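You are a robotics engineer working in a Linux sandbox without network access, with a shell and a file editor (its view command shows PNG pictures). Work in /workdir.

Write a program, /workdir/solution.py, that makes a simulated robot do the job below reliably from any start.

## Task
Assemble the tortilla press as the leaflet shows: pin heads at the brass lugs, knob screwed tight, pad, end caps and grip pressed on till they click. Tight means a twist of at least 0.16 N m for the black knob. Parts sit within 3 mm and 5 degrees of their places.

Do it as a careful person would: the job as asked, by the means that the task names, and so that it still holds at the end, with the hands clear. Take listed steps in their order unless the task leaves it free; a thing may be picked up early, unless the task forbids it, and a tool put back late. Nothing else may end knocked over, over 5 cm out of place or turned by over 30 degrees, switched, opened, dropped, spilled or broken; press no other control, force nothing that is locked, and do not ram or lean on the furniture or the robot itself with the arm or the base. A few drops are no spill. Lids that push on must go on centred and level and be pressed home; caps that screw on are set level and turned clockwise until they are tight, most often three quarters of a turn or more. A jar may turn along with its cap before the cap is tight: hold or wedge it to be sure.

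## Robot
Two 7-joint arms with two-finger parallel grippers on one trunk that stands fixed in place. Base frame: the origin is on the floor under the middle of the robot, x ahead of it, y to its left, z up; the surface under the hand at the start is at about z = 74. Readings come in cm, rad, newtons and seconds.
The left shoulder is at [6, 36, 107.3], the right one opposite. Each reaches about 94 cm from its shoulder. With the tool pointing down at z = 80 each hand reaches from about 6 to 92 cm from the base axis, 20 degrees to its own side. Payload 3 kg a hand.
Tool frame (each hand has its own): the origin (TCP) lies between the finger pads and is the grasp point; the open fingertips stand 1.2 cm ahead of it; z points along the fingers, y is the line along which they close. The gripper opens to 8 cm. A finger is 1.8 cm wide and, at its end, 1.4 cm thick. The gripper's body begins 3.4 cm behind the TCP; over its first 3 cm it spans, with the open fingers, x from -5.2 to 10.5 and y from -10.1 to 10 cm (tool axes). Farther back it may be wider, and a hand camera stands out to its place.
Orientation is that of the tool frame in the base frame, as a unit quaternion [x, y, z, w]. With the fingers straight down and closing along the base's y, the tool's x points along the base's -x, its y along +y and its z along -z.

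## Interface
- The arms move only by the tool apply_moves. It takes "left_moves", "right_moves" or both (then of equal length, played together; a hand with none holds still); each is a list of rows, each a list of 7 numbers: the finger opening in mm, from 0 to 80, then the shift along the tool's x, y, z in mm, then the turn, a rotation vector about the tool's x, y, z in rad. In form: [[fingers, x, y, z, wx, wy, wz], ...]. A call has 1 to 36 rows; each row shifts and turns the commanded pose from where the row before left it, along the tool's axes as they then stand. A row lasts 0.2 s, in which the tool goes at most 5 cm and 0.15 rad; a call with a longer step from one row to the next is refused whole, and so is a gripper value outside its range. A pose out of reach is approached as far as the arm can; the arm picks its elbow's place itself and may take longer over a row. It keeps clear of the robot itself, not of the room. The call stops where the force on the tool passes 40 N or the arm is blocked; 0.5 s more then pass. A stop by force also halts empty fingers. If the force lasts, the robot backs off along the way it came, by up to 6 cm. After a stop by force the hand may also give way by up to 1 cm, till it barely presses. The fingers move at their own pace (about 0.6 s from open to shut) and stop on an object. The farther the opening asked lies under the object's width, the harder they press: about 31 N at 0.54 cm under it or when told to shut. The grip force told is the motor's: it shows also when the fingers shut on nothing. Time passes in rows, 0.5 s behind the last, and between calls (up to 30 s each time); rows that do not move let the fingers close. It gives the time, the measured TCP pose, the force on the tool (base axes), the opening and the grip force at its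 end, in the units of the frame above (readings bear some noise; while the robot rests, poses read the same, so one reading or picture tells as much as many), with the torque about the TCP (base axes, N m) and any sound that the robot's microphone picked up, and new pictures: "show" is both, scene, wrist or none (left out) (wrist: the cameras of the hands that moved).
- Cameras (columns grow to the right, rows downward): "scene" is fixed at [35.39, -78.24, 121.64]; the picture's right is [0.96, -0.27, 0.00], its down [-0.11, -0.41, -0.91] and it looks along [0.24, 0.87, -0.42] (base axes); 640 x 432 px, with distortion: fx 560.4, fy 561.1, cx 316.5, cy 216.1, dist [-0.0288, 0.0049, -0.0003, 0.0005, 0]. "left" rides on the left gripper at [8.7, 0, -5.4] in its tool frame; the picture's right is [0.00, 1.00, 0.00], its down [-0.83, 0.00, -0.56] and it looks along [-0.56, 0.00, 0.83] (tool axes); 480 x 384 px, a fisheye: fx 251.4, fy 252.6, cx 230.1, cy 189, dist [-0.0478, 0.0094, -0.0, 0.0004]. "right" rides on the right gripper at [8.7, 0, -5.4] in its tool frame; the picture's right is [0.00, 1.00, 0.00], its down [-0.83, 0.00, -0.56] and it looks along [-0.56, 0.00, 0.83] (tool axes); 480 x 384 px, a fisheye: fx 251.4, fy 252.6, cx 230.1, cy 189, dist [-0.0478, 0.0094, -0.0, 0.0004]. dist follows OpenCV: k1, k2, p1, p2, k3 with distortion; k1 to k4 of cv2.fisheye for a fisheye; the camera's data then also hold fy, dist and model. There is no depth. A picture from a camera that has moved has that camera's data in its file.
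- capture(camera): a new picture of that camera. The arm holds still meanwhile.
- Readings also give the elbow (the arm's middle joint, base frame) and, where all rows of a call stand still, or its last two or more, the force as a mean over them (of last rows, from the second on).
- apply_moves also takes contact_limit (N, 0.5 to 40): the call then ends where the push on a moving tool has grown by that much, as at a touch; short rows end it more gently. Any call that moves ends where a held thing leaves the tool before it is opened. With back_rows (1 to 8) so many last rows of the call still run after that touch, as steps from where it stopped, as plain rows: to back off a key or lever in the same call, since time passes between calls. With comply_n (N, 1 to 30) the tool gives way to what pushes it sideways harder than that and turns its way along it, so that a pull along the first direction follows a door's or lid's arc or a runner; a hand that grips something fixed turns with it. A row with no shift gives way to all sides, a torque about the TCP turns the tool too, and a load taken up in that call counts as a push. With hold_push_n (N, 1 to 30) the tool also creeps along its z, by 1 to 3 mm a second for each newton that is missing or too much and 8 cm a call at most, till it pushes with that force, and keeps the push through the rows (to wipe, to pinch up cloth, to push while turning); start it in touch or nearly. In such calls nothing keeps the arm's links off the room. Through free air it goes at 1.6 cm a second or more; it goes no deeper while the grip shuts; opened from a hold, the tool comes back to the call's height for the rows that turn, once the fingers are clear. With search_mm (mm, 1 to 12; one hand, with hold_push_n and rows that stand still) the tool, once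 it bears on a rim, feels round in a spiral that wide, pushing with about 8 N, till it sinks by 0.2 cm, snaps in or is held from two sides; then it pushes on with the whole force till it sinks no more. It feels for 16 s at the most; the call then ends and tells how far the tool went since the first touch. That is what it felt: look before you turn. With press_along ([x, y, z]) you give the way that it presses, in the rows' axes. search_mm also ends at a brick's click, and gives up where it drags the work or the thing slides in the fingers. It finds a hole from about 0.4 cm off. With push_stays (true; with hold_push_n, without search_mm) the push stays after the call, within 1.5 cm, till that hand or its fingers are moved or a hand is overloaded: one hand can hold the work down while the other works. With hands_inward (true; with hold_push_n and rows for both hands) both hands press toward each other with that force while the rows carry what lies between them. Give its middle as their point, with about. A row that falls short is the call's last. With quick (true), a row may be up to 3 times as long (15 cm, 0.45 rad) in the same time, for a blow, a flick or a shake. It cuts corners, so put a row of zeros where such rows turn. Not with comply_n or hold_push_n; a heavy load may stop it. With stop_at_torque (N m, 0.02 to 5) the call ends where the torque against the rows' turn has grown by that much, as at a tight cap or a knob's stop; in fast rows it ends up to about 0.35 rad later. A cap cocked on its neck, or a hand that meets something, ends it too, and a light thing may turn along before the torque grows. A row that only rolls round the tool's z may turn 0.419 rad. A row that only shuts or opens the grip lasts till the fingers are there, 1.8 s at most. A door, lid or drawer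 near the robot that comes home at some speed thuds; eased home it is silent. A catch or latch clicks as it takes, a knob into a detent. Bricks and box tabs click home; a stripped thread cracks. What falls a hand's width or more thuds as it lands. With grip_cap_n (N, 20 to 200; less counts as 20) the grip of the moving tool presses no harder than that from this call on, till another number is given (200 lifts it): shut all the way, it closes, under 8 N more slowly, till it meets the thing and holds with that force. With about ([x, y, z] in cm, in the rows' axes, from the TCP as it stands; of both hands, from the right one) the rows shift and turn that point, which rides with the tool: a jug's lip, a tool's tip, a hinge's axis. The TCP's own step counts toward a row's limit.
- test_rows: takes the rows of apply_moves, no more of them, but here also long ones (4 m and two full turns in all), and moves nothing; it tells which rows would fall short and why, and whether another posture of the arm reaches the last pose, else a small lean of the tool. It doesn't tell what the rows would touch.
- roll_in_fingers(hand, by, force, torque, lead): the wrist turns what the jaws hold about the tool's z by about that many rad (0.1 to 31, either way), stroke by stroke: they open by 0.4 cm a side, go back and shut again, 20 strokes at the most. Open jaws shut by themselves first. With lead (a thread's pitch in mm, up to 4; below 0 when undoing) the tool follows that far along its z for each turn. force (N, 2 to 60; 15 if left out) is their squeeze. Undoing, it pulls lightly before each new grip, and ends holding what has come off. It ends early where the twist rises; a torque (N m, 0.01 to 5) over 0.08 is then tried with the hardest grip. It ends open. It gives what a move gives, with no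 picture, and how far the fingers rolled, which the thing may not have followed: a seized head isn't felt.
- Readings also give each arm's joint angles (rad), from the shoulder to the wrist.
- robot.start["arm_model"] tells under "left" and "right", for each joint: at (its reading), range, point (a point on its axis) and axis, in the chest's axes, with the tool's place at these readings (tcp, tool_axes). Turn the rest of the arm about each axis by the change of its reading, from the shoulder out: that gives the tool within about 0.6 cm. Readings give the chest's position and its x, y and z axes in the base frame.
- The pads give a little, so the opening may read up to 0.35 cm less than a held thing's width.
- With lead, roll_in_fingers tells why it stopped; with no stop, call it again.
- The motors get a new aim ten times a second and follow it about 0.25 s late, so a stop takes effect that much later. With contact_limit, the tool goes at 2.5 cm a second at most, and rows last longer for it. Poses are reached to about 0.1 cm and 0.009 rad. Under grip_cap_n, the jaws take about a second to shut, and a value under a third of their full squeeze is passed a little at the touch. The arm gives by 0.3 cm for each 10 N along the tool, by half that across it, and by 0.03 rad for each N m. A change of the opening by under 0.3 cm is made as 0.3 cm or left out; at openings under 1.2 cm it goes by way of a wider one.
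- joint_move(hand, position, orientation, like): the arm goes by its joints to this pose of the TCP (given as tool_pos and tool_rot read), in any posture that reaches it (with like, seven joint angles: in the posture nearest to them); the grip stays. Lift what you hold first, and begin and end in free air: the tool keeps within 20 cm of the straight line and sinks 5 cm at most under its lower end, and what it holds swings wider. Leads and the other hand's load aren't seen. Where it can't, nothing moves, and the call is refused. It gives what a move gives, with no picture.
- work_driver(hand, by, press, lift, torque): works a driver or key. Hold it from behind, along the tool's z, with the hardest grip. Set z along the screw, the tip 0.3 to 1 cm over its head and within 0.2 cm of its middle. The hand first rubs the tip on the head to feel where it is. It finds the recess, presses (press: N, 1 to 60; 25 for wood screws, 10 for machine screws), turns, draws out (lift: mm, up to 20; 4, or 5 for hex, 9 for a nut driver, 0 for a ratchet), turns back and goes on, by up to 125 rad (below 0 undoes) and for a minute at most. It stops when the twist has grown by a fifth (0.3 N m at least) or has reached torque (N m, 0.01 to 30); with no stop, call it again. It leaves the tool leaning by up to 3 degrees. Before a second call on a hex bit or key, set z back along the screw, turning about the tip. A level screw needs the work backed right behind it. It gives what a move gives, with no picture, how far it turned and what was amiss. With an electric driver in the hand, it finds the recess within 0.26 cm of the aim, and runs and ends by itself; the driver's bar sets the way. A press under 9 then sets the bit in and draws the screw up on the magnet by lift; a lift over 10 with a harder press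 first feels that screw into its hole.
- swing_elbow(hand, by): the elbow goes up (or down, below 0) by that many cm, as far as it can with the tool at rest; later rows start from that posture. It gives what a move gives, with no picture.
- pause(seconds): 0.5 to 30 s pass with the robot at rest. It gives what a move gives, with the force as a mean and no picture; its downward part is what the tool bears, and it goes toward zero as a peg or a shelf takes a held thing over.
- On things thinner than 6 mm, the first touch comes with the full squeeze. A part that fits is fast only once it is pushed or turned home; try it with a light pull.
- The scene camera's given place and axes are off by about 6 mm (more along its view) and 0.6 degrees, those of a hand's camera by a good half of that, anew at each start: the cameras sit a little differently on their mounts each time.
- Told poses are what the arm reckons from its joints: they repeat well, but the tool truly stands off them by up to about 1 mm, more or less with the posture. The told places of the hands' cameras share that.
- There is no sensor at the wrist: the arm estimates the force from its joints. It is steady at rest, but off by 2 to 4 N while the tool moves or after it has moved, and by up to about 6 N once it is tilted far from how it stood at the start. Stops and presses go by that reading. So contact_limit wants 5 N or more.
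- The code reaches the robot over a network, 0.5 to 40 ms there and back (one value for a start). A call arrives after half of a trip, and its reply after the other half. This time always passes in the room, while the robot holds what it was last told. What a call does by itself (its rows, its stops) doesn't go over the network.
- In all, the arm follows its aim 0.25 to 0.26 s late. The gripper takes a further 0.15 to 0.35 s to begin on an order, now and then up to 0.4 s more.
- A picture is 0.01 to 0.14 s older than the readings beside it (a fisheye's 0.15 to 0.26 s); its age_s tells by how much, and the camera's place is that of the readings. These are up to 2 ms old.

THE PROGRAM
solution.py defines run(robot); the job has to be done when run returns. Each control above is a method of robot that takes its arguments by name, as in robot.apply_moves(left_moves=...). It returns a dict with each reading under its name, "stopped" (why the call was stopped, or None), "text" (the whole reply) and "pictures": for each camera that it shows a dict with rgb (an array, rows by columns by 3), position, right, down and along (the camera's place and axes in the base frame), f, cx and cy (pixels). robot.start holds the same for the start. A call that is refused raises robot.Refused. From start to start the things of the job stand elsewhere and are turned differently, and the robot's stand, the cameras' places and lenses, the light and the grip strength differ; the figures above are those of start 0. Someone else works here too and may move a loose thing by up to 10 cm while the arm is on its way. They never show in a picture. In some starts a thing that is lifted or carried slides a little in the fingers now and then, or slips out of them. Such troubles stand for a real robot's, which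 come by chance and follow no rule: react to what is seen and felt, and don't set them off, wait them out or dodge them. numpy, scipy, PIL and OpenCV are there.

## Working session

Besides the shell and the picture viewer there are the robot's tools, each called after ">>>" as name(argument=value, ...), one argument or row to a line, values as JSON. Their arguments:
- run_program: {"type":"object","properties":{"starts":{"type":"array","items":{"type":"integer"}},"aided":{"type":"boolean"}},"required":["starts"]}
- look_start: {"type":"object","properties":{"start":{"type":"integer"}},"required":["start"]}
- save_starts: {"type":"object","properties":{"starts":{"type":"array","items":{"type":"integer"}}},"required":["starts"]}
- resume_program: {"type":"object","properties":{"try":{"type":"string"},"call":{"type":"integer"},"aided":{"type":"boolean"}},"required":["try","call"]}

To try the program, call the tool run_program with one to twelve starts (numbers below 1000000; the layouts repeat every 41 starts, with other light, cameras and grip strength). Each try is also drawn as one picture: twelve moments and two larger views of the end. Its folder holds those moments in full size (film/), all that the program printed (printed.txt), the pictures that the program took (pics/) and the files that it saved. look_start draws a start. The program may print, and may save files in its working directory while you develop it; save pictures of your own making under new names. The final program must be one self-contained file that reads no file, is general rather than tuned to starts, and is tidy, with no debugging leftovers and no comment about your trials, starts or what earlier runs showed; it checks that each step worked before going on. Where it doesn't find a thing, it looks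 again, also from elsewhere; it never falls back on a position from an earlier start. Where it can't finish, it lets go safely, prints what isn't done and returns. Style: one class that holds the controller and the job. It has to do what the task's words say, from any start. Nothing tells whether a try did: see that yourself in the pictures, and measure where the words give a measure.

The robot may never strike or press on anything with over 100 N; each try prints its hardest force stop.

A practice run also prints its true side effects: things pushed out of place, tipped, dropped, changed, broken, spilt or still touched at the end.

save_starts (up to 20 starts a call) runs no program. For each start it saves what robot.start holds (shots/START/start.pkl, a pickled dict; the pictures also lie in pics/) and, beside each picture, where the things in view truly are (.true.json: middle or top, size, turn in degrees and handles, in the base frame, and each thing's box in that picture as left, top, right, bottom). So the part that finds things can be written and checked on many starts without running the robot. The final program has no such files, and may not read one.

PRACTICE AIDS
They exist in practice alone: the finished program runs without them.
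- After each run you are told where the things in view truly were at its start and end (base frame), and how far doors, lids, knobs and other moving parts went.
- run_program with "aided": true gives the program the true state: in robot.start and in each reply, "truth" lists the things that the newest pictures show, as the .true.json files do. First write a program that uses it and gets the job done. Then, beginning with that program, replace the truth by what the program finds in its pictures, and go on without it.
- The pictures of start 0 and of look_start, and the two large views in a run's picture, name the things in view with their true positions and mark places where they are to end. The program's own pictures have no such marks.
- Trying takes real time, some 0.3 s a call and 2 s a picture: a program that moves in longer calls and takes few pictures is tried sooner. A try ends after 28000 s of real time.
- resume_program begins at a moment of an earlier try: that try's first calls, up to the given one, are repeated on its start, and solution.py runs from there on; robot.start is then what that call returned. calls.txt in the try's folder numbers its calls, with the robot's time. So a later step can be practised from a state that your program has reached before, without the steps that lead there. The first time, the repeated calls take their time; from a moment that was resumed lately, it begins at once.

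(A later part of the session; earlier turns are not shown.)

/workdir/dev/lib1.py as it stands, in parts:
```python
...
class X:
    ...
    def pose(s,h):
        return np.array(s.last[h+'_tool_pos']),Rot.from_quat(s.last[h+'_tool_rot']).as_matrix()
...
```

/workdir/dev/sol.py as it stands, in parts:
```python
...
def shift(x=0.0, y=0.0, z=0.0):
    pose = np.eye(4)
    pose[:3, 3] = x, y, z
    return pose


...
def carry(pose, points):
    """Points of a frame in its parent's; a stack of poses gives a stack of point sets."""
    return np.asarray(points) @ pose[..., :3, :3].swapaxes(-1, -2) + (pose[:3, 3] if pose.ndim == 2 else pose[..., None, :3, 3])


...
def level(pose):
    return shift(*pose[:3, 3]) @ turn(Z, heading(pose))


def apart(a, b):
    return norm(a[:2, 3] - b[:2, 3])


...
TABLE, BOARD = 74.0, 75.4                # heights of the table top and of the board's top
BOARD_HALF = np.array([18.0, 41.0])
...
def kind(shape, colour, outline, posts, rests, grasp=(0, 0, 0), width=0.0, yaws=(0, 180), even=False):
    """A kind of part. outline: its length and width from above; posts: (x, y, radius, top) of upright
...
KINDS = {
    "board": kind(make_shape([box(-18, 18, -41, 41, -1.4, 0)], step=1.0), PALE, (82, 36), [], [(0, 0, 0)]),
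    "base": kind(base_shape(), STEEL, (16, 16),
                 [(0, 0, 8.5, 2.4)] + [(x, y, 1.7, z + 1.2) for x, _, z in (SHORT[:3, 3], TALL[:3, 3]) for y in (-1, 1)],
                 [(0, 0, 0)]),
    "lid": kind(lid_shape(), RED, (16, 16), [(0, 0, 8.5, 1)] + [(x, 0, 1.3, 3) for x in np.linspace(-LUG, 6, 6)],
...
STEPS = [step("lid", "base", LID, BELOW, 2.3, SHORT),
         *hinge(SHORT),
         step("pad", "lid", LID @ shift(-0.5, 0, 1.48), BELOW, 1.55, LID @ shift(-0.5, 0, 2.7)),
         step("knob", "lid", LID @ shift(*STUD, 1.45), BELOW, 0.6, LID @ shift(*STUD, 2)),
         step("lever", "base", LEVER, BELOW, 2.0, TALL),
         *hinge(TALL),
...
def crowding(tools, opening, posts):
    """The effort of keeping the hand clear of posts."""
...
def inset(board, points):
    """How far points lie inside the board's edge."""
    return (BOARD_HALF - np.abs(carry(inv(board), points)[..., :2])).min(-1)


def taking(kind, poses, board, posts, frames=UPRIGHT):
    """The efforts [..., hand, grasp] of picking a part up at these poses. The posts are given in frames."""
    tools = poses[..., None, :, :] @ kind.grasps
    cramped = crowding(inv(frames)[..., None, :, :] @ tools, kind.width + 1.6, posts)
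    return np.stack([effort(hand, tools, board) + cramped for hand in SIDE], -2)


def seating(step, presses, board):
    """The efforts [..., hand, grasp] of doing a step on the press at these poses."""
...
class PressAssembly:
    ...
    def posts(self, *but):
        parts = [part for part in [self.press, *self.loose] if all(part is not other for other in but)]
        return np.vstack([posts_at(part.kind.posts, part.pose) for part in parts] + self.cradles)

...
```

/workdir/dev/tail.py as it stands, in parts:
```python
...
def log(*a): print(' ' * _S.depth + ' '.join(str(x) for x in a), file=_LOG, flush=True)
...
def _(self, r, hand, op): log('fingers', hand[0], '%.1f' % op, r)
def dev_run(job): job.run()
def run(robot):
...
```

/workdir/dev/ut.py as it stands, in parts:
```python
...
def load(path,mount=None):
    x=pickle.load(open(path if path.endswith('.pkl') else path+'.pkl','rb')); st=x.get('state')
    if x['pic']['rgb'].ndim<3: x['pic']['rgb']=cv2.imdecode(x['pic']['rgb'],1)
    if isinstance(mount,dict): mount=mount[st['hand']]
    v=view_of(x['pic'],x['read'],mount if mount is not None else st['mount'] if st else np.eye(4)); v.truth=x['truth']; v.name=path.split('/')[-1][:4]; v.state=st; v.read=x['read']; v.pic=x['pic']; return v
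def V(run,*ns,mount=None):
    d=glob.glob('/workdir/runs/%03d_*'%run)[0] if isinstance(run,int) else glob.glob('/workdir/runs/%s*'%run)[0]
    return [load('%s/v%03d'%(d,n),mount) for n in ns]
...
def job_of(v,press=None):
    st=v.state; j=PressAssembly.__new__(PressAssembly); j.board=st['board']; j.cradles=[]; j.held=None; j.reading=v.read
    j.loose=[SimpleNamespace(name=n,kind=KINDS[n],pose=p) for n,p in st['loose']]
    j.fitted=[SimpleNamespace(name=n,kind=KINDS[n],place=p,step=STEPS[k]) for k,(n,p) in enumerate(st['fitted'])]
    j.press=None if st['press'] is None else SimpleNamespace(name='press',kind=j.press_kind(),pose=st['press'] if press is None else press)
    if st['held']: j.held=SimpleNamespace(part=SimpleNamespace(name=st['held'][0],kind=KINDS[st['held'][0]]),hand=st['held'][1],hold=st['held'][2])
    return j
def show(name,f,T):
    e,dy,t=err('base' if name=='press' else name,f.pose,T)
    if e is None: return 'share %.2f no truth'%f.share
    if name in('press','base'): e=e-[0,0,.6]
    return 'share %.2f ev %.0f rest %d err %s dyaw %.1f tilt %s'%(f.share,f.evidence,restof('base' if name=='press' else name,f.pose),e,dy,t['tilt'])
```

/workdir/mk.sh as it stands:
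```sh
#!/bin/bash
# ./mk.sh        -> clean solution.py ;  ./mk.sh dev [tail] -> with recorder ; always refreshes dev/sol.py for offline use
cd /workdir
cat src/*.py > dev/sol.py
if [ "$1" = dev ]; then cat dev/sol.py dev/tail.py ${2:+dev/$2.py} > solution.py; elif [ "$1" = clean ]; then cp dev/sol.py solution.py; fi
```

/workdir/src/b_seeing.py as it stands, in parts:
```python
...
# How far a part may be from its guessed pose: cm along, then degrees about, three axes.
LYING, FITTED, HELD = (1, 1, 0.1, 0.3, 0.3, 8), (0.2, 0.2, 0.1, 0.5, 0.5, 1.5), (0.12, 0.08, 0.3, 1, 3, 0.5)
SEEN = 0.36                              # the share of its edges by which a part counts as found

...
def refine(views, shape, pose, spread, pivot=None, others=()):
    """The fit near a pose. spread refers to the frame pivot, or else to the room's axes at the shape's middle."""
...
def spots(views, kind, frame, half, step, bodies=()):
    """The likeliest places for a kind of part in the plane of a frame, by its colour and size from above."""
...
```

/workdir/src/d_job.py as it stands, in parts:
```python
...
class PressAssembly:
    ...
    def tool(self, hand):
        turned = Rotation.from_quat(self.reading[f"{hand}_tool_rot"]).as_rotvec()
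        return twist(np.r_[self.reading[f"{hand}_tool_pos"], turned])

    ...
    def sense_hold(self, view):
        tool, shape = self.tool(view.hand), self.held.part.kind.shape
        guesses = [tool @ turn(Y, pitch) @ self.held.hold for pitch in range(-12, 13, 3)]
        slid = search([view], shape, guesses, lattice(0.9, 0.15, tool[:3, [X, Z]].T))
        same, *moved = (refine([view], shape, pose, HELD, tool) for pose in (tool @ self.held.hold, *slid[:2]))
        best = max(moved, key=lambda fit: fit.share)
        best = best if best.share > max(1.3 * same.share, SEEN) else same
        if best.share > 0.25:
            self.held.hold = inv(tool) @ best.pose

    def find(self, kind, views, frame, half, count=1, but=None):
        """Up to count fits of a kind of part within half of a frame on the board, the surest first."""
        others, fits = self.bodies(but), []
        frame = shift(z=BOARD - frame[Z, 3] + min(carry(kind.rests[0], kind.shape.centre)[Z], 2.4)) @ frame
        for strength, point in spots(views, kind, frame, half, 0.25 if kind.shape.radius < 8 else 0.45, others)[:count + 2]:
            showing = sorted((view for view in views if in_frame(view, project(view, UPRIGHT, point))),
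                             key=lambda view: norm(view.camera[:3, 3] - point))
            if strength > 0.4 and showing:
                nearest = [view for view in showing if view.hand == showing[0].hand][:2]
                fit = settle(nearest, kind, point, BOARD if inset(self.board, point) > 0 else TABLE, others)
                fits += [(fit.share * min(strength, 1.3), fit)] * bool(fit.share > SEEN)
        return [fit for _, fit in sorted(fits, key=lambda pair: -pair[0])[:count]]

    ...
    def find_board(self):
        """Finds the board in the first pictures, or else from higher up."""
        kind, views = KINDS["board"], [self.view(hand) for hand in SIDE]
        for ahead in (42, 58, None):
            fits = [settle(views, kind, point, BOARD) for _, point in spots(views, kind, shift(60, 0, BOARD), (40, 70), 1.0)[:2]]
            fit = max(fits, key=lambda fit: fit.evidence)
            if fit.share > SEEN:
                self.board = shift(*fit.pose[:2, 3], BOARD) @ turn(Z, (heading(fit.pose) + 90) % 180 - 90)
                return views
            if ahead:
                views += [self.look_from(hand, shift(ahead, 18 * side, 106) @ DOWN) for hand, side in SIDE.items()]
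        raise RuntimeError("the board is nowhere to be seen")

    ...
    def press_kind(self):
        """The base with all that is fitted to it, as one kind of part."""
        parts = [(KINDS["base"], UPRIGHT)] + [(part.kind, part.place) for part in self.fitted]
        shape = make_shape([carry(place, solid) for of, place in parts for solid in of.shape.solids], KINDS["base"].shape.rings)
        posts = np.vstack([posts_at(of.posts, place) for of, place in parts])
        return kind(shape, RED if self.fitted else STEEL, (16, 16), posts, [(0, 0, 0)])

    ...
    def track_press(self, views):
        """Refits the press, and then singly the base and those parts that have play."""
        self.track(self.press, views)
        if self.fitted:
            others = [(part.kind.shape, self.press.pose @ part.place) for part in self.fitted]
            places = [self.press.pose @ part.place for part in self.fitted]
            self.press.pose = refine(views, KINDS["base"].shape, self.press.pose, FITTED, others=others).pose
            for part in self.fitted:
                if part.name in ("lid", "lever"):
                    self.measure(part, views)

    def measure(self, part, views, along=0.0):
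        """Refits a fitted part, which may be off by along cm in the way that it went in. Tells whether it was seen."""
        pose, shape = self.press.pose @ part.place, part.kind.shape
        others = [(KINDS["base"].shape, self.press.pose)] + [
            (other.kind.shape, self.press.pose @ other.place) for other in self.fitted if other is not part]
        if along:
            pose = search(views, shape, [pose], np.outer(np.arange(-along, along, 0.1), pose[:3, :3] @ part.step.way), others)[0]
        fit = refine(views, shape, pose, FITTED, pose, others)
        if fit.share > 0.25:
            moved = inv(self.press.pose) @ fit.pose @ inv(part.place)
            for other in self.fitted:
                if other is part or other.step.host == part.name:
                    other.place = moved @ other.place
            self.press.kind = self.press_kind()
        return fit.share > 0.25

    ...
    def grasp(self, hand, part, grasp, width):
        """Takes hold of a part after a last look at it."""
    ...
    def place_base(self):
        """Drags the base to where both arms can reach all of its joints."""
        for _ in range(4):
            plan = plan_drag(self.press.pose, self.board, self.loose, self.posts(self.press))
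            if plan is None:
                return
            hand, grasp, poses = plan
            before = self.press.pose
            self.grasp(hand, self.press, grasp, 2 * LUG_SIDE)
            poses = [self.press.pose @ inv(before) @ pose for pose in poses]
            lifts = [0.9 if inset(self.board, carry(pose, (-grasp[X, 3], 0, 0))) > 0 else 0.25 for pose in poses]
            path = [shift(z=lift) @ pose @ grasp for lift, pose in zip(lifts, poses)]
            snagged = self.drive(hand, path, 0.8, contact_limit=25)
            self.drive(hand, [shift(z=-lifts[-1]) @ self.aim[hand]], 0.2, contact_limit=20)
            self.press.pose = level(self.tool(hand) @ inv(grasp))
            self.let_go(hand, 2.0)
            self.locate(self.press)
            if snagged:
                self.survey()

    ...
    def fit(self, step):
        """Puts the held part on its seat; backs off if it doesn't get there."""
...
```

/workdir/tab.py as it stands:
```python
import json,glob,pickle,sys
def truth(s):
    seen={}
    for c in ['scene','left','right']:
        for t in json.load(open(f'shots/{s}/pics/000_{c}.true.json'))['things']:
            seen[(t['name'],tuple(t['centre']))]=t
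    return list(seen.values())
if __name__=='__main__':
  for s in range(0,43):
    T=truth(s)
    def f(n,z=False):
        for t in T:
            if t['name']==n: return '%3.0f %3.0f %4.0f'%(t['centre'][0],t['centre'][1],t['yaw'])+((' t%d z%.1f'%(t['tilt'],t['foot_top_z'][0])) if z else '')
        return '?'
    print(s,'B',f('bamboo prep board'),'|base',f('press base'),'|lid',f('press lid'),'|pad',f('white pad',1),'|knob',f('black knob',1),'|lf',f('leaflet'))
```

```bash
cd /workdir; python3 - <<'E'
p='src/b_seeing.py'; s=open(p).read()
s=s.replace("LYING, FITTED, HELD = (1, 1, 0.1, 0.3, 0.3, 8),","LYING, FITTED, HELD = (1, 1, 0.002, 0.01, 0.01, 8),")
open(p,'w').write(s)
p='src/d_job.py'; s=open(p).read()
s=s.replace('''        for strength, point in spots(views, kind, frame, half, 0.25 if kind.shape.radius < 8 else 0.45, others)[:count + 2]:
''','''        likely = [(strength, point) for strength, point in spots(views, kind, frame, half, 0.25 if kind.shape.radius < 8 else 0.45, others)
                  if inset(self.board, point) > min(kind.shape.radius - 10, 0) and carry(inv(self.board), point)[X] < BOARD_HALF[X] + 1]
        for strength, point in likely[:count + 2]:
''')
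s=s.replace('''            self.press.pose = refine(views, KINDS["base"].shape, self.press.pose, FITTED, others=others).pose
''','''            self.press.pose = refine(views, KINDS["base"].shape, self.press.pose, LYING, others=others).pose
''').replace('''            places = [self.press.pose @ part.place for part in self.fitted]
''','')
s=s.replace('''            self.press.pose = level(self.tool(hand) @ inv(grasp))
''','''            self.press.pose = level(shift(z=-grasp[Z, 3]) @ self.tool(hand) @ inv(grasp))
            self.press.pose[Z, 3] = BOARD
''').replace("level(shift(z=-grasp[Z, 3]) @ self.tool(hand) @ inv(grasp))","level(self.tool(hand) @ inv(grasp))")
open(p,'w').write(s)
E
./mk.sh lib; cat > /tmp/a.py <<'E'
from ut import *
M=pickle.load(open('/tmp/M24.pkl','rb'))
vs=V(24,1,2,3,4,5); j=job_of(vs[-1]); j.loose=[]; T=truth(38)
kinds={"press": j.press_kind(), **{n:k for n,k in KINDS.items() if n not in('board','base')}}
for name in sorted(kinds, key=lambda name: -np.prod(kinds[name].outline)):
    t0=time.time()
    for f in j.find(kinds[name],vs,j.board,BOARD_HALF+8,2 if name in('pin','cap') else 1):
        print(name,show(name,f,T),'%.1fs'%(time.time()-t0)); part=SimpleNamespace(name=name,kind=kinds[name],pose=f.pose)
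        if name=='press': j.press=part
        else: j.loose.append(part)
for name,ns in (('press',(7,8)),('lid',(17,18)),('pin',(24,25)),('press',(27,28)),('pin',(29,30)),('pin',(44,45)),('press',(56,57)),('pin',(58,59)),('pin',(74,75)),('cap',(90,91))):
    vs=V(24,*ns,mount=M); j=job_of(vs[0]); j.press.pose[2,3]=BOARD
    part=j.press if name=='press' else min((p for p in j.loose if p.name==name),key=lambda p:apart(p.pose,vs[0].tool)); t0=time.time()
    fits=j.find(part.kind,vs,level(shift(*vs[0].tool[:3,3])),(14,14),but=part)
    print(name,ns,[show(name,f,vs[0].truth+vs[1].truth) for f in fits],'%.1fs'%(time.time()-t0))
E
./py /tmp/a.py
```

```text
press share 0.37 ev 124 rest 0 err [ 0.1 -0.3  0. ] dyaw -0.3 tilt 0 2.3s
lever share 0.55 ev 187 rest 0 err [-0.01 -0.22 -0.  ] dyaw -0.1 tilt 90 1.7s
grip share 0.65 ev 134 rest 0 err [ 0.01 -0.11 -0.  ] dyaw -0.2 tilt 90 3.1s
knob share 0.60 ev 94 rest 0 err [-0.19  0.21 -0.01] dyaw 101.9 tilt 0 1.3s
pad share 0.46 ev 44 rest 0 err [-0.22 -0.15  0.  ] dyaw -2.0 tilt 0 1.3s
pin share 0.51 ev 72 rest 1 err [ 0.21 -0.17 -0.93] dyaw 177.5 tilt 90 2.6s
pin share 0.42 ev 40 rest 0 err [ 0.08 -0.15  0.  ] dyaw 179.9 tilt 90 2.6s
cap share 0.51 ev 34 rest 0 err [-0.08 -0.21 -0.  ] dyaw 100.0 tilt 90 1.8s
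cap share 0.47 ev 26 rest 0 err [-0.16 -0.2  -0.  ] dyaw 98.9 tilt 90 1.8s
press (7, 8) ['share 0.64 ev 775 rest 0 err [-0.04  0.03 -0.  ] dyaw -0.4 tilt 0'] 2.8s
lid (17, 18) ['share 0.49 ev 584 rest 0 err [-0.13  0.07  0.  ] dyaw 0.4 tilt 0'] 2.0s
pin (24, 25) ['share 0.55 ev 125 rest 0 err [ 0.05 -0.16 -0.  ] dyaw 179.1 tilt 90'] 1.7s
press (27, 28) ['share 0.46 ev 588 rest 0 err [0.05 0.02 0.  ] dyaw -1.0 tilt 0'] 3.9s
pin (29, 30) ['share 0.55 ev 126 rest 0 err [ 0.02 -0.11 -0.  ] dyaw 179.8 tilt 90'] 1.7s
pin (44, 45) ['share 0.53 ev 112 rest 1 err [ 0.02 -0.2  -0.03] dyaw -164.2 tilt 95'] 0.9s
press (56, 57) ['share 0.45 ev 570 rest 0 err [0.12 0.17 0.  ] dyaw -0.1 tilt 0'] 3.9s
pin (58, 59) ['share 0.58 ev 140 rest 0 err [ 0.07 -0.18 -0.  ] dyaw 178.6 tilt 90'] 1.5s
pin (74, 75) ['share 0.55 ev 122 rest 1 err [ 0.06 -0.17 -0.03] dyaw -150.4 tilt 95'] 0.8s
cap (90, 91) ['share 0.67 ev 120 rest 0 err [ 0.02 -0.24  0.  ] dyaw 92.9 tilt 90'] 1.0s
```

```bash
cd /workdir; python3 - <<'E'
p='src/d_job.py'; s=open(p).read()
s=s.replace("bool(fit.share > SEEN)","bool(fit.share > (SEEN if kind.shape.radius < 8 else GLIMPSED))")
s=s.replace("best.share > 0.25","best.share > GLIMPSED").replace("fit.share > 0.25","fit.share > GLIMPSED")
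s=s.replace("            if fit.share > SEEN:\n                self.board","            if fit.share > GLIMPSED:\n                self.board")
open(p,'w').write(s)
p='src/b_seeing.py'; s=open(p).read()
s=s.replace("SEEN = 0.36                              # the share of its edges by which a part counts as found","SEEN, GLIMPSED = 0.36, 0.25              # shares of its edges by which a part counts as found; less will do for a big one")
open(p,'w').write(s)
E
sed -i 's/^def dev_run(job): job.run()/TRIES = 4\ndef dev_run(job): job.run()/' dev/tail.py; ./mk.sh dev
```

```text
(no output)
```

>>> run_program(
  starts=[38,3],
  aided=true,
)

```text
start 38: the program ran to its end; ended at 438 s after 249 calls; force stops 0; side effects: tp pin1 is still touched; picture: runs/025_start38/film.png
truly, at the start (base frame, cm): press base middle [58.7, -6.3, 79.3], turned -89.0 degrees; press lid middle [63.6, 22.1, 76.9], turned 60.0 degrees; press lever middle [57.7, -41.8, 76.2], turned -89.0 degrees; steel pin middle [44.5, -27.8, 77.0], turned -179.0 degrees; steel pin middle [51.0, -27.7, 77.0], turned -179.0 degrees; white pad middle [43.8, -2.9, 76.3], turned 119.0 degrees; black knob middle [42.4, 27.3, 76.8], turned 28.0 degrees; wooden grip middle [64.4, -34.8, 76.7], turned -89.0 degrees; black end cap middle [59.9, -21.4, 76.2], turned 90.0 degrees; black end cap middle [66.0, -26.8, 76.2], turned 90.0 degrees; bamboo prep board middle [56.7, -6.4, 75.5], turned -89.0 degrees
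truly, at the end (base frame, cm): press base middle [57.8, -5.4, 79.3], turned -32.0 degrees; press lid middle [57.0, -6.9, 79.3], turned -32.0 degrees; press lever middle [57.7, -41.9, 76.2], turned -89.0 degrees; steel pin middle [44.5, -27.8, 77.0], turned -179.0 degrees; steel pin middle [41.3, -35.9, 102.6], turned 91.0 degrees; white pad middle [43.8, -2.9, 76.3], turned 119.0 degrees; black knob middle [42.4, 27.3, 76.8], turned 28.0 degrees; wooden grip middle [64.4, -34.8, 76.7], turned -89.0 degrees; black end cap middle [59.9, -21.4, 76.2], turned 89.0 degrees; black end cap middle [66.0, -26.8, 76.2], turned 89.0 degrees; bamboo prep board middle [56.7, -6.4, 75.5], turned -89.0 degrees
Not finished, as the pin didn't go in.
setbacks: ["the pin didn't go in", "the pin didn't go in", "the pin didn't go in", "the pin didn't go in"]

start 3: the program ran to its end; ended at 829 s after 365 calls; force stops 0; side effects: none; picture: runs/025_start3/film.png
truly, at the start (base frame, cm): press base middle [63.3, -6.3, 79.3], turned -89.0 degrees; press lid middle [64.2, 13.8, 76.9], turned -93.0 degrees; press lever middle [62.4, -41.8, 76.2], turned -89.0 degrees; steel pin middle [49.1, -27.8, 77.0], turned -179.0 degrees; steel pin middle [55.6, -27.7, 77.0], turned -179.0 degrees; white pad middle [47.2, 1.6, 76.3], turned -39.0 degrees; black knob middle [46.9, 21.2, 76.8], turned 94.0 degrees; wooden grip middle [69.1, -34.7, 76.7], turned -89.0 degrees; black end cap middle [64.6, -21.4, 76.2], turned 90.0 degrees; black end cap middle [70.7, -26.8, 76.2], turned 90.0 degrees; bamboo prep board middle [61.3, -6.3, 75.5], turned -89.0 degrees
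truly, at the end (base frame, cm): press base middle [58.7, -9.2, 79.3], turned -75.0 degrees; press lid middle [57.2, -9.9, 79.3], turned -77.0 degrees; press lever middle [62.4, -41.8, 76.2], turned -89.0 degrees; steel pin middle [48.6, -11.8, 79.1], turned -165.0 degrees; steel pin middle [55.6, -27.7, 77.0], turned -179.0 degrees; white pad middle [58.2, -9.6, 80.2], turned -77.0 degrees; black knob middle [57.9, -15.1, 80.0], turned 18.0 degrees; wooden grip middle [69.1, -34.7, 76.7], turned -89.0 degrees; black end cap middle [47.8, -8.9, 79.1], turned -165.0 degrees; black end cap middle [70.7, -26.8, 76.2], turned 91.0 degrees
Not finished, as no hand can take the lever where it lies.
setbacks: ['no hand can take the lever where it lies', 'no hand can take the lever where it lies', 'no hand can take the lever where it lies', 'no hand can take the lever where it lies']
```

```bash
cd /workdir; cat > lg <<'E'
#!/bin/bash
# lg run from to : condensed log
f=$(ls -d /workdir/runs/$1*)/log.txt
grep -v "joint t" $f | sed -e 's/stopped in row \([0-9]*\) ([a-z]* hand): the force on the tool changed.*/TOUCH row \1/' -e "s/apply {'contact_limit': \([0-9]*\)}/cl\1/" -e "s/\['\(v[0-9]*\)'\]/\1/" -e 's/  */ /g' | sed -n "${2:-1},${3:-9999}p" | cut -c1-${4:-190}
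E
chmod +x lg; ./lg 025_start3/ 1 1 2>/dev/null; sed -i 's#f=$(ls -d /workdir/runs/$1\*)/log.txt#f=/workdir/runs/${1%_*}_start${1\#*_}/log.txt#' lg; ./lg 025_3 10 200
```

```text
/workdir/runs/025_start3/calls.txt:1 2.6 s apply_moves
> place_base @16
 track press v006 share 0.53 err [ 0.25 -0.08 -0. ] dyaw -0.4 tilt 0
 .22 r cl9 at [53.11 -6.47 77.78] F [0.9, 1.2, 1.0] op 6.3
 fingers r 0.0 4.3
 .24 r cl25 at [ 47.94 -12.05 78.58] F [2.2, 0.7, -5.5] op 4.3
 .25 r cl20 at [ 47.9 -12.03 78.17] F [-3.7, -4.7, 10.7] op 4.3
 fingers r 6.3 6.3
 .27 r cl7 at [ 47.87 -12.02 81.3 ] F [1.0, -0.3, 0.6] op 6.3
 > locate press @27
 find press v008 | share 0.49 at [58.94 -9.18 75.4 ] h 14 up 1.00 err [ 0.34 0.02 -0. ] dyaw -0.8 tilt 0
> calibrate right @35
mount [ 0.07 -0.04 -0.65 -0.39 0.15 0.08] err [ 0.3 0.05 -0. ] dyaw -0.3 tilt 0
> calibrate left @51
mount [ 0.16 -0.3 -0.27 -0.31 -0.11 -0.11] err [ 0.01 -0.05 -0. ] dyaw -0.6 tilt 0
> do_step lid @70
 > locate lid @70
 find lid v018 | share 0.65 at [65.64 13.67 75.4 ] h -3 up 1.00 err [-0.05 -0.04 -0. ] dyaw -0.4 tilt 0
 > pick left lid @78
 track lid v019 share 0.67 err [-0.08 -0.04 0. ] dyaw -0.3 tilt 0
 .82 l cl9 at [65.05 13.72 77.68] F [0.5, 1.2, 2.5] op 3.61
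 fingers l 0.0 1.59
 > line_up lid @84
 hold v020 share 0.67 [ 0.1 -0.09 -0.17 0.02 -0.1 0.21] err [-0.16 -0.11 0.12] dyaw 0.0 tilt 0
 .89 l cl9 at [58.16 -9.26 83.38] F [1.5, -0.8, -3.4] op 1.59
 hold v021 share 0.66 [ 0.1 -0.07 -0.14 -0.04 -0.07 0.32] err [-0.09 -0.07 0.11] dyaw -0.5 tilt 0
 > lower lid @90
 home_in l [ 0.03 0.02 -0.03 0.05 0.17 -0.1 ]
 .97 l cl7 at [58.1 -9.27 80.09] F [1.2, 0.2, -3.2] op 1.59 TOUCH row 18
 short_by 0.13
 fingers l 2.5 2.49
 .99 l cl7 at [58.03 -9.28 83.57] F [2.1, 0.6, 0.5] op 2.49
 > inspect lid @99
 track press ['v022', 'v023'] share 0.55 err [ 0.28 -0. -0. ] dyaw -0.2 tilt 0
 measure lid ['v022', 'v023'] share 0.60 misfit [ 0.22 -0.03 0.04 -0.03 -0.25 0.13] err [0.28 0.05 0.03] dyaw -0.2 tilt 0
 measure lid ['v022', 'v023'] share 0.60 misfit [ 0.22 -0.02 0.04 -0.02 -0.3 0.14] err [0.28 0.06 0.03] dyaw -0.1 tilt 0
> do_step pin @110
 > locate pin @110
 find pin v025 | share 0.50 at [ 49.38 -30.12 77. ] h 90 up 1.00 err [ 0.27 0.03 -0. ] dyaw 179.2 tilt 90
 > pick right pin @118
 track pin v026 share 0.54 err [ 0.21 0.12 -0. ] dyaw -179.9 tilt 90
 .122 r cl9 at [ 49.4 -30.96 77.41] F [0.7, 1.5, 0.2] op 3.67
 fingers r 0.0 1.66
 > line_up pin @124
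 hold v027 share 0.49 [-0. -0.07 -0.1 0.07 -1.55 0.14] err [0.1 0.1 0.19] dyaw 176.4 tilt 89
 track press v027 share 0.66 err [ 0.19 -0.04 0. ] dyaw -0.5 tilt 0
 measure lid v027 share 0.66 misfit [ 0.17 -0.02 0.05 -0.05 -0.19 0.16] err [0.26 0.01 0.05] dyaw -0.2 tilt 0
 .130 r cl9 at [ 51.19 -21.67 79.6 ] F [0.8, 0.8, 0.4] op 1.66
 hold v028 share 0.52 [-0.02 -0.12 -0.15 0.11 -1.45 0.05] err [0.16 0.17 0.25] dyaw -178.1 tilt 91
 track press ['v027', 'v028'] share 0.61 err [ 0.24 -0.03 0. ] dyaw -0.4 tilt 0
 measure lid ['v027', 'v028'] share 0.64 misfit [ 0.17 -0.03 0.08 -0.21 -0.05 0.3 ] err [ 0.26 -0. 0.08] dyaw -0.1 tilt 0
 > slide_in pin @131
 home_in r [ 0.01 -0.02 -0.06 -0.09 0.16 -0.29]
 .135 r cl6 at [ 50.66 -19.51 79.46] F [0.3, 1.4, 0.0] op 1.66
 hold v029 share 0.57 [ 0. -0.14 -0.14 0.13 -2.31 -0.01] err [0.15 0.23 0.15] dyaw 176.5 tilt 89
 .137 r cl6 at [ 50.24 -18.09 79.58] F [0.6, 1.2, 0.0] op 1.66
 hold v030 share 0.56 [ 0.02 -0.17 -0.13 0.16 -1.87 0.01] err [0.18 0.12 0.07] dyaw 177.6 tilt 90
 .139 r cl6 at [ 49.83 -16.61 79.54] F [0.1, 1.3, 0.5] op 1.66
 hold v031 share 0.46 [ 0.04 -0.18 -0.15 0.17 -1.69 0.02] err [0.2 0.08 0.16] dyaw 177.5 tilt 89
 .141 r cl6 at [ 49.38 -14.83 79.52] F [1.1, -0.1, -0.1] op 1.66 TOUCH row 16
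 short_by -0.03
 fingers r 2.6 2.5
 .143 r cl7 at [ 49.51 -14.78 83.03] F [0.2, 1.9, 0.2] op 2.56
 > inspect pin @143
 track press ['v032', 'v033'] share 0.56 err [0.2 0.08 0. ] dyaw 0.2 tilt 0
 measure lid ['v032', 'v033'] share 0.60 misfit [ 0.19 0.09 0.01 0.1 -0.27 0.44] err [0.33 0.04 0.01] dyaw -0.6 tilt 0
 measure pin ['v032', 'v033'] share 0.49 misfit [-0.2 -0.06 -0.02 0. -0.02 0.11] err [ 0.2 -0.04 0.16] dyaw 179.0 tilt 90
> do_step cap @151
 > locate cap @151
 find cap v035 | share 0.72 at [ 64.79 -21.37 76.2 ] h -87 up 1.00 err [0.19 0.01 0. ] dyaw 92.3 tilt 90
 > pick right cap @159
 track cap v036 share 0.75 err [0.21 0.06 0. ] dyaw 89.8 tilt 90
 .165 r cl9 at [ 64.81 -21.22 76.76] F [0.5, 1.2, 1.0] op 3.74
 fingers r 0.0 1.74
 > line_up cap @167
 hold v037 share 0.69 [-0.05 -0.16 -0.13 0.16 0.72 -0.05] err [0.15 0.04 0.16] dyaw 85.7 tilt 90
 track press v037 share 0.63 err [ 0.18 -0.04 0. ] dyaw -0.3 tilt 0
 measure lid v037 share 0.64 misfit [ 0.02 0.13 0.07 -0.02 -0.15 0.43] err [ 0.29 -0.02 0.06] dyaw -0.6 tilt 0
 .173 r cl9 at [47.31 -6.25 79.69] F [0.6, 0.5, 1.0] op 1.74
 hold v038 share 0.63 [-0.05 -0.18 -0.12 0.19 1.16 -0.04] err [0.21 0.08 0.07] dyaw -81.8 tilt 90
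 track press ['v037', 'v038'] share 0.59 err [ 0.36 -0.03 0. ] dyaw -0.0 tilt 0
 measure lid ['v037', 'v038'] share 0.66 misfit [ 0.12 0.12 0.09 -0.03 0.02 0.58] err [ 0.32 -0.02 0.09] dyaw -0.6 tilt 0
 > slide_in cap @174
 home_in r [ 0.03 0.03 -0.04 0.32 0.2 -0.3 ]
 .179 r cl6 at [47.81 -8.52 79.73] F [1.1, 1.6, 0.4] op 1.74
 hold v039 share 0.27 [-0.05 -0.17 -0.12 0.17 1.1 -0.04] err [0.19 0.12 0.09] dyaw -69.8 tilt 89
 short_by -0.11
 fingers r 2.6 2.64
 .182 r cl7 at [47.83 -8.51 83.2 ] F [0.3, 1.3, 0.0] op 2.64
 > inspect cap @182
 track press ['v040', 'v041'] share 0.51 err [ 0.35 -0.48 0. ] dyaw -2.4 tilt 0
 measure lid ['v040', 'v041'] share 0.61 misfit [ 0.17 -0.03 0.04 -0.11 -0.23 -0.09] err [0.31 0.02 0.03] dyaw 0.1 tilt 0
 measure cap ['v040', 'v041'] share 0.59 misfit [ 0.19 -0.02 -0.04 -0.01 -0.02 0.12] err [0.18 0.09 0.13] dyaw -1.7 tilt 90
 > click_cap @190
 track press v042 share 0.53 err [ 0.26 -0.39 0. ] dyaw -1.8 tilt 0
 measure lid v042 share 0.56 misfit [ 0.03 -0.35 0.07 -0.14 -0.25 -1.48] err [ 0.22 -0.01 0.07] dyaw 0.3 tilt 0
 measure pin v042 share 0.29 misfit [-0.13 -0.01 -0.03 0. -0.02 0.04] err [ 0.17 -0.02 0.14] dyaw 179.9 tilt 90
 measure cap v042 share 0.66 misfit [ 0.26 -0.03 -0.05 -0.01 -0.01 0.07] err [0.13 0.02 0.12] dyaw -0.1 tilt 90
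 home_in r [ 0.03 0. 0.03 -0.1 -0.13 -0.01]
 .196 r cl6 at [ 48.76 -11.46 79.6 ] F [0.3, 1.4, 1.3] op 8.0
 .197 r apply {} at [ 48.76 -11.47 79.62] F [-0.3, 0.9, 3.6] op 7.29 heard: snap
 fingers r 0.0 7.29
 fingers r 8.2 8.0
 .199 r cl7 at [ 48.73 -11.42 83.05] F [0.5, 2.5, -0.2] op 8.0
> do_step pad @199
 > locate pad @199
 find pad v044 | share 0.79 at [47.16 1.58 75.4 ] h -129 up 1.00 err [-0.04 -0.02 0. ] dyaw 179.7 tilt 0
 > pick right pad @210
 track pad v045 share 0.83 err [0.23 0.06 0. ] dyaw 179.5 tilt 0
 .219 r cl9 at [47.42 1.56 77.05] F [0.9, 1.5, 1.4] op 4.2
 fingers r 0.0 2.22
 > line_up pad @221
 hold v046 share 0.83 [-0.04 -0.04 -0.24 0.08 0.13 -0. ] err [0.14 0.02 0.19] dyaw 0.6 tilt 0
 track press v046 share 0.65 err [ 0.16 -0.11 0. ] dyaw -0.2 tilt 0
 measure lid v046 share 0.70 misfit [ 0.12 -0.41 0.09 -0.01 -0.07 -2.26] err [ 0.14 -0.09 0.09] dyaw -0.1 tilt 0
 .227 r cl9 at [58.47 -9.6 83.6 ] F [0.8, 1.3, 1.3] op 2.22
 hold v047 share 0.86 [ 0. -0.02 -0.24 0.11 -0.09 0.03] err [0.17 0.06 0.22] dyaw 0.5 tilt 0
 track press ['v046', 'v047'] share 0.65 err [ 0.09 -0.04 0. ] dyaw -0.1 tilt 0
 measure lid ['v046', 'v047'] share 0.69 misfit [ 0.08 -0.35 0.14 -0.16 0.35 -2.06] err [ 0.1 -0.01 0.15] dyaw -0.1 tilt 0
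 > push_on pad @228
 home_in r [-0.01 -0. -0.01 0.01 0.03 -0.02]
 .230 r apply {'hold_push_n': 28, 'search_mm': 3} at [58.35 -9.66 80.98] F [1.2, 0.4, 1.1] op 2.22 the right tool went since the first touch: [-0.17, -0.13, -0.11] heard: snap stopped in row
 short_by 0.09
 fingers r 3.1 3.12
 .232 r cl7 at [58.36 -9.6 84.54] F [-0.1, 1.1, 0.9] op 3.12
 > inspect pad @232
 track press ['v048', 'v049'] share 0.57 err [ 0.06 -0.12 0. ] dyaw -0.3 tilt 0
 measure lid ['v048', 'v049'] share 0.63 misfit [-0.17 -0.43 0.04 -0.15 0.13 -1.87] err [0.3 0.05 0.05] dyaw -0.1 tilt 0
 measure pad ['v048', 'v049'] share 0.87 misfit [-0.06 -0.05 0.09 0.02 -0.01 0.01] err [0.22 0.01 0.11] dyaw -0.1 tilt 0
> do_step knob @240
 > locate knob @240
 find knob v051 | share 0.63 at [46.82 21.17 75.4 ] h 140 up 1.00 err [-0.08 -0.03 -0.01] dyaw -44.4 tilt 0
 > pick left knob @251
 track knob v052 share 0.63 err [-0.09 -0.06 -0.01] dyaw -44.4 tilt 0
 .257 l cl9 at [46.78 21.13 77.44] F [-0.2, -0.2, 1.2] op 5.19
 fingers l 0.0 3.19
 > line_up knob @259
 hold v053 share 0.48 [ 0.47 0.03 -0.24 -0.03 -1.54 0.01] err [0.35 0.05 0.21] dyaw -89.0 tilt 1
 track press v053 share 0.64 err [ 0.09 -0.1 0. ] dyaw -0.8 tilt 0
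 measure lid v053 share 0.66 misfit [-0.11 -0.46 0.04 -0.05 0.04 -2.34] err [ 0.06 -0.08 0.04] dyaw -0.7 tilt 0
 .265 l cl9 at [ 57.38 -15.28 82.81] F [0.5, 0.0, 0.5] op 3.19
 hold v054 share 0.40 [ 0.47 0.04 -0.21 -0.06 -0.71 0.01] err [ 0.35 -0.01 0.22] dyaw -89.8 tilt 2
 track press ['v053', 'v054'] share 0.61 err [ 0.04 -0.07 0. ] dyaw -0.4 tilt 0
 measure lid ['v053', 'v054'] share 0.63 misfit [-0.1 -0.46 0.05 -0.08 0.02 -2.29] err [ 0.08 -0.08 0.05] dyaw -0.6 tilt 0
 > push_on knob @266
 home_in l [ 0.01 0.01 -0.05 -0.3 0.19 -0.33]
 .270 l apply {'hold_push_n': 8, 'search_mm': 3} at [ 57.76 -15.07 81.23] F [1.2, 0.3, 1.2] op 3.19 the left tool went since the first touch: [0.29, 0.15, -0.78] stopped in row 3 (left hand)
 short_by 0.14
 fingers l 4.1 4.09
 .272 l cl7 at [ 57.75 -15.12 84.69] F [1.0, 1.3, -0.5] op 4.09
 > inspect knob @272
 track press ['v055', 'v056'] share 0.60 err [0.23 0.08 0. ] dyaw -0.2 tilt 0
 measure lid ['v055', 'v056'] share 0.63 misfit [-0.23 -0.4 -0. -0.05 -0.05 -2.32] err [ 0.19 0.09 -0. ] dyaw -0.4 tilt 0
 measure knob ['v055', 'v056'] share 0.65 misfit [-0.07 -0.05 0.1 0.05 -0.02 -0.03] err [0.18 0.04 0.14] dyaw -89.4 tilt 0
 > screw_knob @283
 .287 r cl9 at [ 58.08 -15.01 81.43] F [1.7, 1.1, 1.0] op 4.77
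 .288 r roll_ {'by': 9, 'force': 20, 'torque': 0.25, 'lead': 1} at [ 57.93 -15.08 81.31] F [0.8, 0.4, 0.5] op 4.79 fingers rolled: 9.006 strokes: 4
 .290 r roll_ {'by': 9, 'force': 20, 'torque': 0.25, 'lead': 1} at [ 57.98 -15.09 81.18] F [1.6, -0.4, 1.7] op 4.84 fingers rolled: 9.006 strokes: 4
 .292 r roll_ {'by': 9, 'force': 20, 'torque': 0.25, 'lead': 1} at [ 57.98 -15.11 81.07] F [0.5, 0.5, 0.9] op 4.95 fingers rolled: 9.006 strokes: 4
 .294 r roll_ {'by': 9, 'force': 20, 'torque': 0.25, 'lead': 1} at [ 57.94 -15.11 81.01] F [1.0, 1.3, 1.4] op 4.84 fingers rolled: 9.006 strokes: 4
 .296 r roll_ {'by': 9, 'force': 20, 'torque': 0.25, 'lead': 1} at [ 57.98 -15.08 80.95] F [1.6, 1.6, 1.7] op 4.83 fingers rolled: 1.466 strokes: 3 stopped: the twist at the wrist rose to th
 > inspect knob @297
 track press ['v057', 'v058'] share 0.56 err [0.35 0.17 0. ] dyaw 0.0 tilt 0
 measure lid ['v057', 'v058'] share 0.64 misfit [-0.24 -0.33 -0. 0.01 -0.12 -1.85] err [ 0.26 0.1 -0.01] dyaw 0.3 tilt 0
 measure knob ['v057', 'v058'] share 0.65 misfit [-0.06 -0.06 -0.53 0.06 -0.03 -0.03] err [0.22 0.04 0.1 ] dyaw -94.8 tilt 0
> do_step lever @305
 > locate lever @305
 find lever v060 | share 0.83 at [ 62.74 -41.83 76.2 ] h 1 up 1.00 err [ 0.34 -0.03 -0. ] dyaw -0.2 tilt 90
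 > move_aside lever @313
 !! SETBACK no hand can take the lever where it lies
> recover @313
 > locate press @313
 find press v062 | share 0.65 at [59.02 -9.13 75.4 ] h 15 up 1.00 err [0.32 0.07 0. ] dyaw 0.2 tilt 0
> do_step lever @321
 > locate lever @321
 find lever v064 | share 0.81 at [ 62.75 -41.83 76.2 ] h 1 up 1.00 err [ 0.35 -0.03 -0. ] dyaw -0.1 tilt 90
 > move_aside lever @329
 !! SETBACK no hand can take the lever where it lies
> recover @329
 > locate press @329
 find press v066 | share 0.66 at [59.05 -9.15 75.4 ] h 15 up 1.00 err [0.35 0.05 0. ] dyaw 0.2 tilt 0
> do_step lever @337
 > locate lever @337
 find lever v068 | share 0.81 at [ 62.75 -41.82 76.2 ] h 1 up 1.00 err [ 0.35 -0.02 -0. ] dyaw -0.1 tilt 90
 > move_aside lever @345
 !! SETBACK no hand can take the lever where it lies
> recover @345
 > locate press @345
 find press v070 | share 0.66 at [59.07 -9.13 75.4 ] h 15 up 1.00 err [0.37 0.07 0. ] dyaw 0.2 tilt 0
> do_step lever @353
 > locate lever @353
 find lever v072 | share 0.79 at [ 62.76 -41.84 76.2 ] h 1 up 1.00 err [ 0.36 -0.04 -0. ] dyaw -0.1 tilt 90
```

```bash
cd /workdir; ./lg 025_38 10 95; cat > /tmp/a.py <<'E'
from ut import *
v,=V('025_start3/'[:-1],60) if 0 else [load('runs/025_start3/v061')]
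j=job_of(v); part=next(p for p in j.loose if p.name=='lever'); step=STEPS[5]
print(j.board,[(p.name,p.pose[:3,3]) for p in j.loose])
print(seating(step,j.press.pose,j.board)); print(taking(part.kind,part.pose,j.board,j.posts(part)))
print(crowding(part.pose@part.kind.grasps,3.2,j.posts(part)))
E
./py /tmp/a.py
```

```text
> place_base @14
 track press v006 share 0.70 err [ 0.08 -0.15 0. ] dyaw -0.2 tilt 0
 .20 r cl9 at [69.16 -6.34 80.52] F [-0.7, -0.4, -0.4] op 6.3
 fingers r 0.0 4.3
 .22 r cl25 at [64.8 8.35 81.34] F [-3.1, -0.8, -6.4] op 4.3
 .23 r cl20 at [64.85 8.52 80.85] F [-4.3, 0.9, 0.8] op 4.3
 fingers r 6.3 6.3
 .25 r cl7 at [64.88 8.42 84.04] F [0.5, 0.6, -2.1] op 6.3
 > locate press @25
 find press v008 | share 0.32 at [57.28 1.01 75.4 ] h 44 up 1.00 err [-0.12 0.01 0. ] dyaw -1.1 tilt 0
 track press v009 share 0.69 err [-0.03 -0.12 0. ] dyaw 0.3 tilt 0
 .45 r cl9 at [50.03 -6.49 77.73] F [-0.8, -0.4, 0.0] op 6.3
 fingers r 0.0 4.3
 .47 r cl25 at [ 51.38 -14.97 78.72] F [0.7, 3.5, -7.1] op 4.3
 .48 r cl20 at [ 51.33 -15.09 78.24] F [-0.5, -1.0, -3.2] op 4.3 TOUCH row 5
 fingers r 6.3 6.22
 .50 r cl7 at [ 51.19 -15.08 78.23] F [-1.9, -1.0, -5.7] op 6.27 TOUCH row 3
 fingers r 8.3 8.0
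 .53 r cl7 at [ 51.32 -15.1 81.68] F [-0.4, 0.4, -1.7] op 8.0
 > locate press @53
 find press v011 | share 0.61 at [57.91 -5.68 75.4 ] h 59 up 1.00 err [ 0.01 -0.18 -0. ] dyaw 0.3 tilt 0
> calibrate right @61
mount [-0.1 0.03 -0.41 0.06 0.05 0.06] err [ 0.07 -0.18 -0. ] dyaw 0.3 tilt 0
> calibrate left @77
mount [ 0.15 -0.15 0.42 0.23 0.02 -0.02] err [-0.02 0.05 -0. ] dyaw 0.2 tilt 0
> do_step lid @96
 > locate lid @96
 find lid v021 | share 0.52 at [62.15 22.96 75.4 ] h 150 up 1.00 err [-0.15 0.12 0. ] dyaw 0.4 tilt 0
 > pick left lid @104
 track lid v022 share 0.48 err [-0.22 0.18 0. ] dyaw 0.2 tilt 0
 .110 l cl9 at [62.62 22.72 77.73] F [-0.8, 0.6, 0.2] op 3.55
 fingers l 0.0 1.59
 > line_up lid @112
 hold v023 share 0.58 [-0.12 -0.09 -0.27 -0.17 -0.28 0.27] err [0.08 0.21 0.27] dyaw -0.3 tilt 0
 .117 l cl9 at [57.7 -5.92 83.34] F [0.6, -0.2, -5.4] op 1.59
 hold v024 share 0.62 [-0.15 -0.1 -0.32 0.03 0. 0.32] err [-0.01 0.25 0.27] dyaw -0.8 tilt 0
 > lower lid @118
 home_in l [-0.05 0.02 0.01 -0.12 -0.21 -0.02]
 .121 l cl7 at [57.75 -5.89 80.13] F [-0.4, 1.6, -4.3] op 1.59 TOUCH row 17
 short_by 0.35
 fingers l 2.5 2.49
 .123 l cl7 at [57.69 -5.86 83.69] F [0.9, -1.0, -0.6] op 2.49
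 > inspect lid @123
 track press ['v025', 'v026'] share 0.45 err [ 0.12 -0.2 -0. ] dyaw -0.2 tilt 0
 measure lid ['v025', 'v026'] share 0.45 misfit [-0.05 0.07 -0. 0.12 -0.51 0.56] err [ 0.09 -0.03 -0.02] dyaw 0.1 tilt 0
 measure lid ['v025', 'v026'] share 0.45 misfit [-0.06 0.07 0.01 0.17 -0.7 0.54] err [ 0.08 -0.04 -0.01] dyaw 0.1 tilt 0
> do_step pin @134
 > locate pin @134
 find pin v028 | share 0.58 at [ 51.01 -30.21 77. ] h 91 up 1.00 err [-0.04 -0.16 -0. ] dyaw -179.7 tilt 90
 > pick right pin @142
 track pin v029 share 0.47 err [-0. -0.02 -0. ] dyaw -179.8 tilt 90
 .146 r cl9 at [ 51.14 -31.05 77.43] F [0.5, 0.0, -0.9] op 3.7
 fingers r 0.0 1.66
 > line_up pin @148
 hold v030 share 0.34 [-0.05 0.07 0.03 -0.07 -1.63 -0.22] err [-0.02 -0.17 0.2 ] dyaw -168.2 tilt 93
 track press v030 share 0.45 err [ 0.05 -0.38 0. ] dyaw -0.6 tilt 0
 measure lid v030 share 0.57 misfit [-0.15 -0.08 0.24 -0.38 -0.42 0.16] err [ 0.17 -0.21 0.23] dyaw -0.1 tilt 0
 .154 r cl9 at [ 61.38 -19.88 79.69] F [-0.1, -0.6, -1.8] op 1.68
 hold v031 share 0.54 [-0.03 0.08 -0.27 -0.1 -7.52 -0.14] err [-0.04 -0.11 0.81] dyaw -161.3 tilt 94
 track press ['v030', 'v031'] share 0.50 err [ 0.17 -0.24 0. ] dyaw -0.2 tilt 0
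 measure lid ['v030', 'v031'] share 0.54 misfit [-0.21 -0.09 0.3 -0.73 -0.24 0.25] err [ 0.18 -0.23 0.29] dyaw 0.2 tilt 0
 > slide_in pin @155
 home_in r [-0.03 0.04 -0.01 0.24 0.13 -0.02]
 .159 r cl6 at [ 60.08 -18.97 79.46] F [0.0, -0.2, -1.2] op 1.68 TOUCH row 9
 short_by 5.38
 !! SETBACK the pin didn't go in
> recover @160
 > locate press @161
 hold v032 share 0.43 [-0.06 0.12 -0.35 -0.11 -7.52 -0.17] err [ 0.12 -0.12 1. ] dyaw -163.6 tilt 94
 hold v033 share 0.37 [-0.73 0.03 0.08 0.02 1.23 0.1 ] err [0.37 0.55 0.02] dyaw -163.4 tilt 94
 find press v033 | share 0.47 at [58.04 -5.42 75.4 ] h 59 up 1.00 err [0.14 0.08 0. ] dyaw -0.4 tilt 0
> do_step pin @169
 > line_up pin @169
 hold v034 share 0.46 [-0.7 0.08 0.1 -0.04 0.46 -0.04] err [-0.55 0.18 0.09] dyaw -164.2 tilt 94
 track press v034 share 0.55 err [ 0.16 -0.17 0. ] dyaw -0.5 tilt 0
 measure lid v034 share 0.58 misfit [-0.04 -0.08 0.3 -0.75 -0.29 0.67] err [ 0.13 -0.28 0.3 ] dyaw -0.3 tilt 0
 .177 r cl9 at [ 61.65 -20.35 79.79] F [-1.2, 0.0, 0.5] op 1.68
 hold v035 share 0.58 [ 0.08 0.13 -0.54 -0.05 4.21 -0.13] err [ 0.07 -0.28 0.43] dyaw -165.9 tilt 93
 track press ['v034', 'v035'] share 0.51 err [ 0.09 -0.31 0. ] dyaw -0.9 tilt 0
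 measure lid ['v034', 'v035'] share 0.55 misfit [-0.19 -0.09 0.33 -0.95 -0.33 0.45] err [ 0.13 -0.28 0.32] dyaw -0.2 tilt 0
 > slide_in pin @178
 home_in r [-0.05 -0.02 -0. -0.32 -0.12 0.1 ]
 .180 r cl6 at [ 60.12 -19.09 79.13] F [0.5, -0.6, -0.9] op 1.68 TOUCH row 5
 short_by 5.82
 !! SETBACK the pin didn't go in
> recover @181
[[ 1.   -0.01  0.   61.63]
 [ 0.01  1.    0.   -6.32]
 [ 0.    0.    1.   75.4 ]
 [ 0.    0.    0.    1.  ]] [('lever', array([ 62.74, -41.83,  76.2 ])), ('grip', array([ 69.05, -34.82,  76.7 ])), ('pin', array([ 55.66, -30.18,  77.  ])), ('cap', array([ 70.48, -27.01,  76.2 ]))]
[[0.03 0.32]
 [0.01 0.34]]
[[29.63 29.63]
 [12.05 12.49]]
[12.06 12.06]
```

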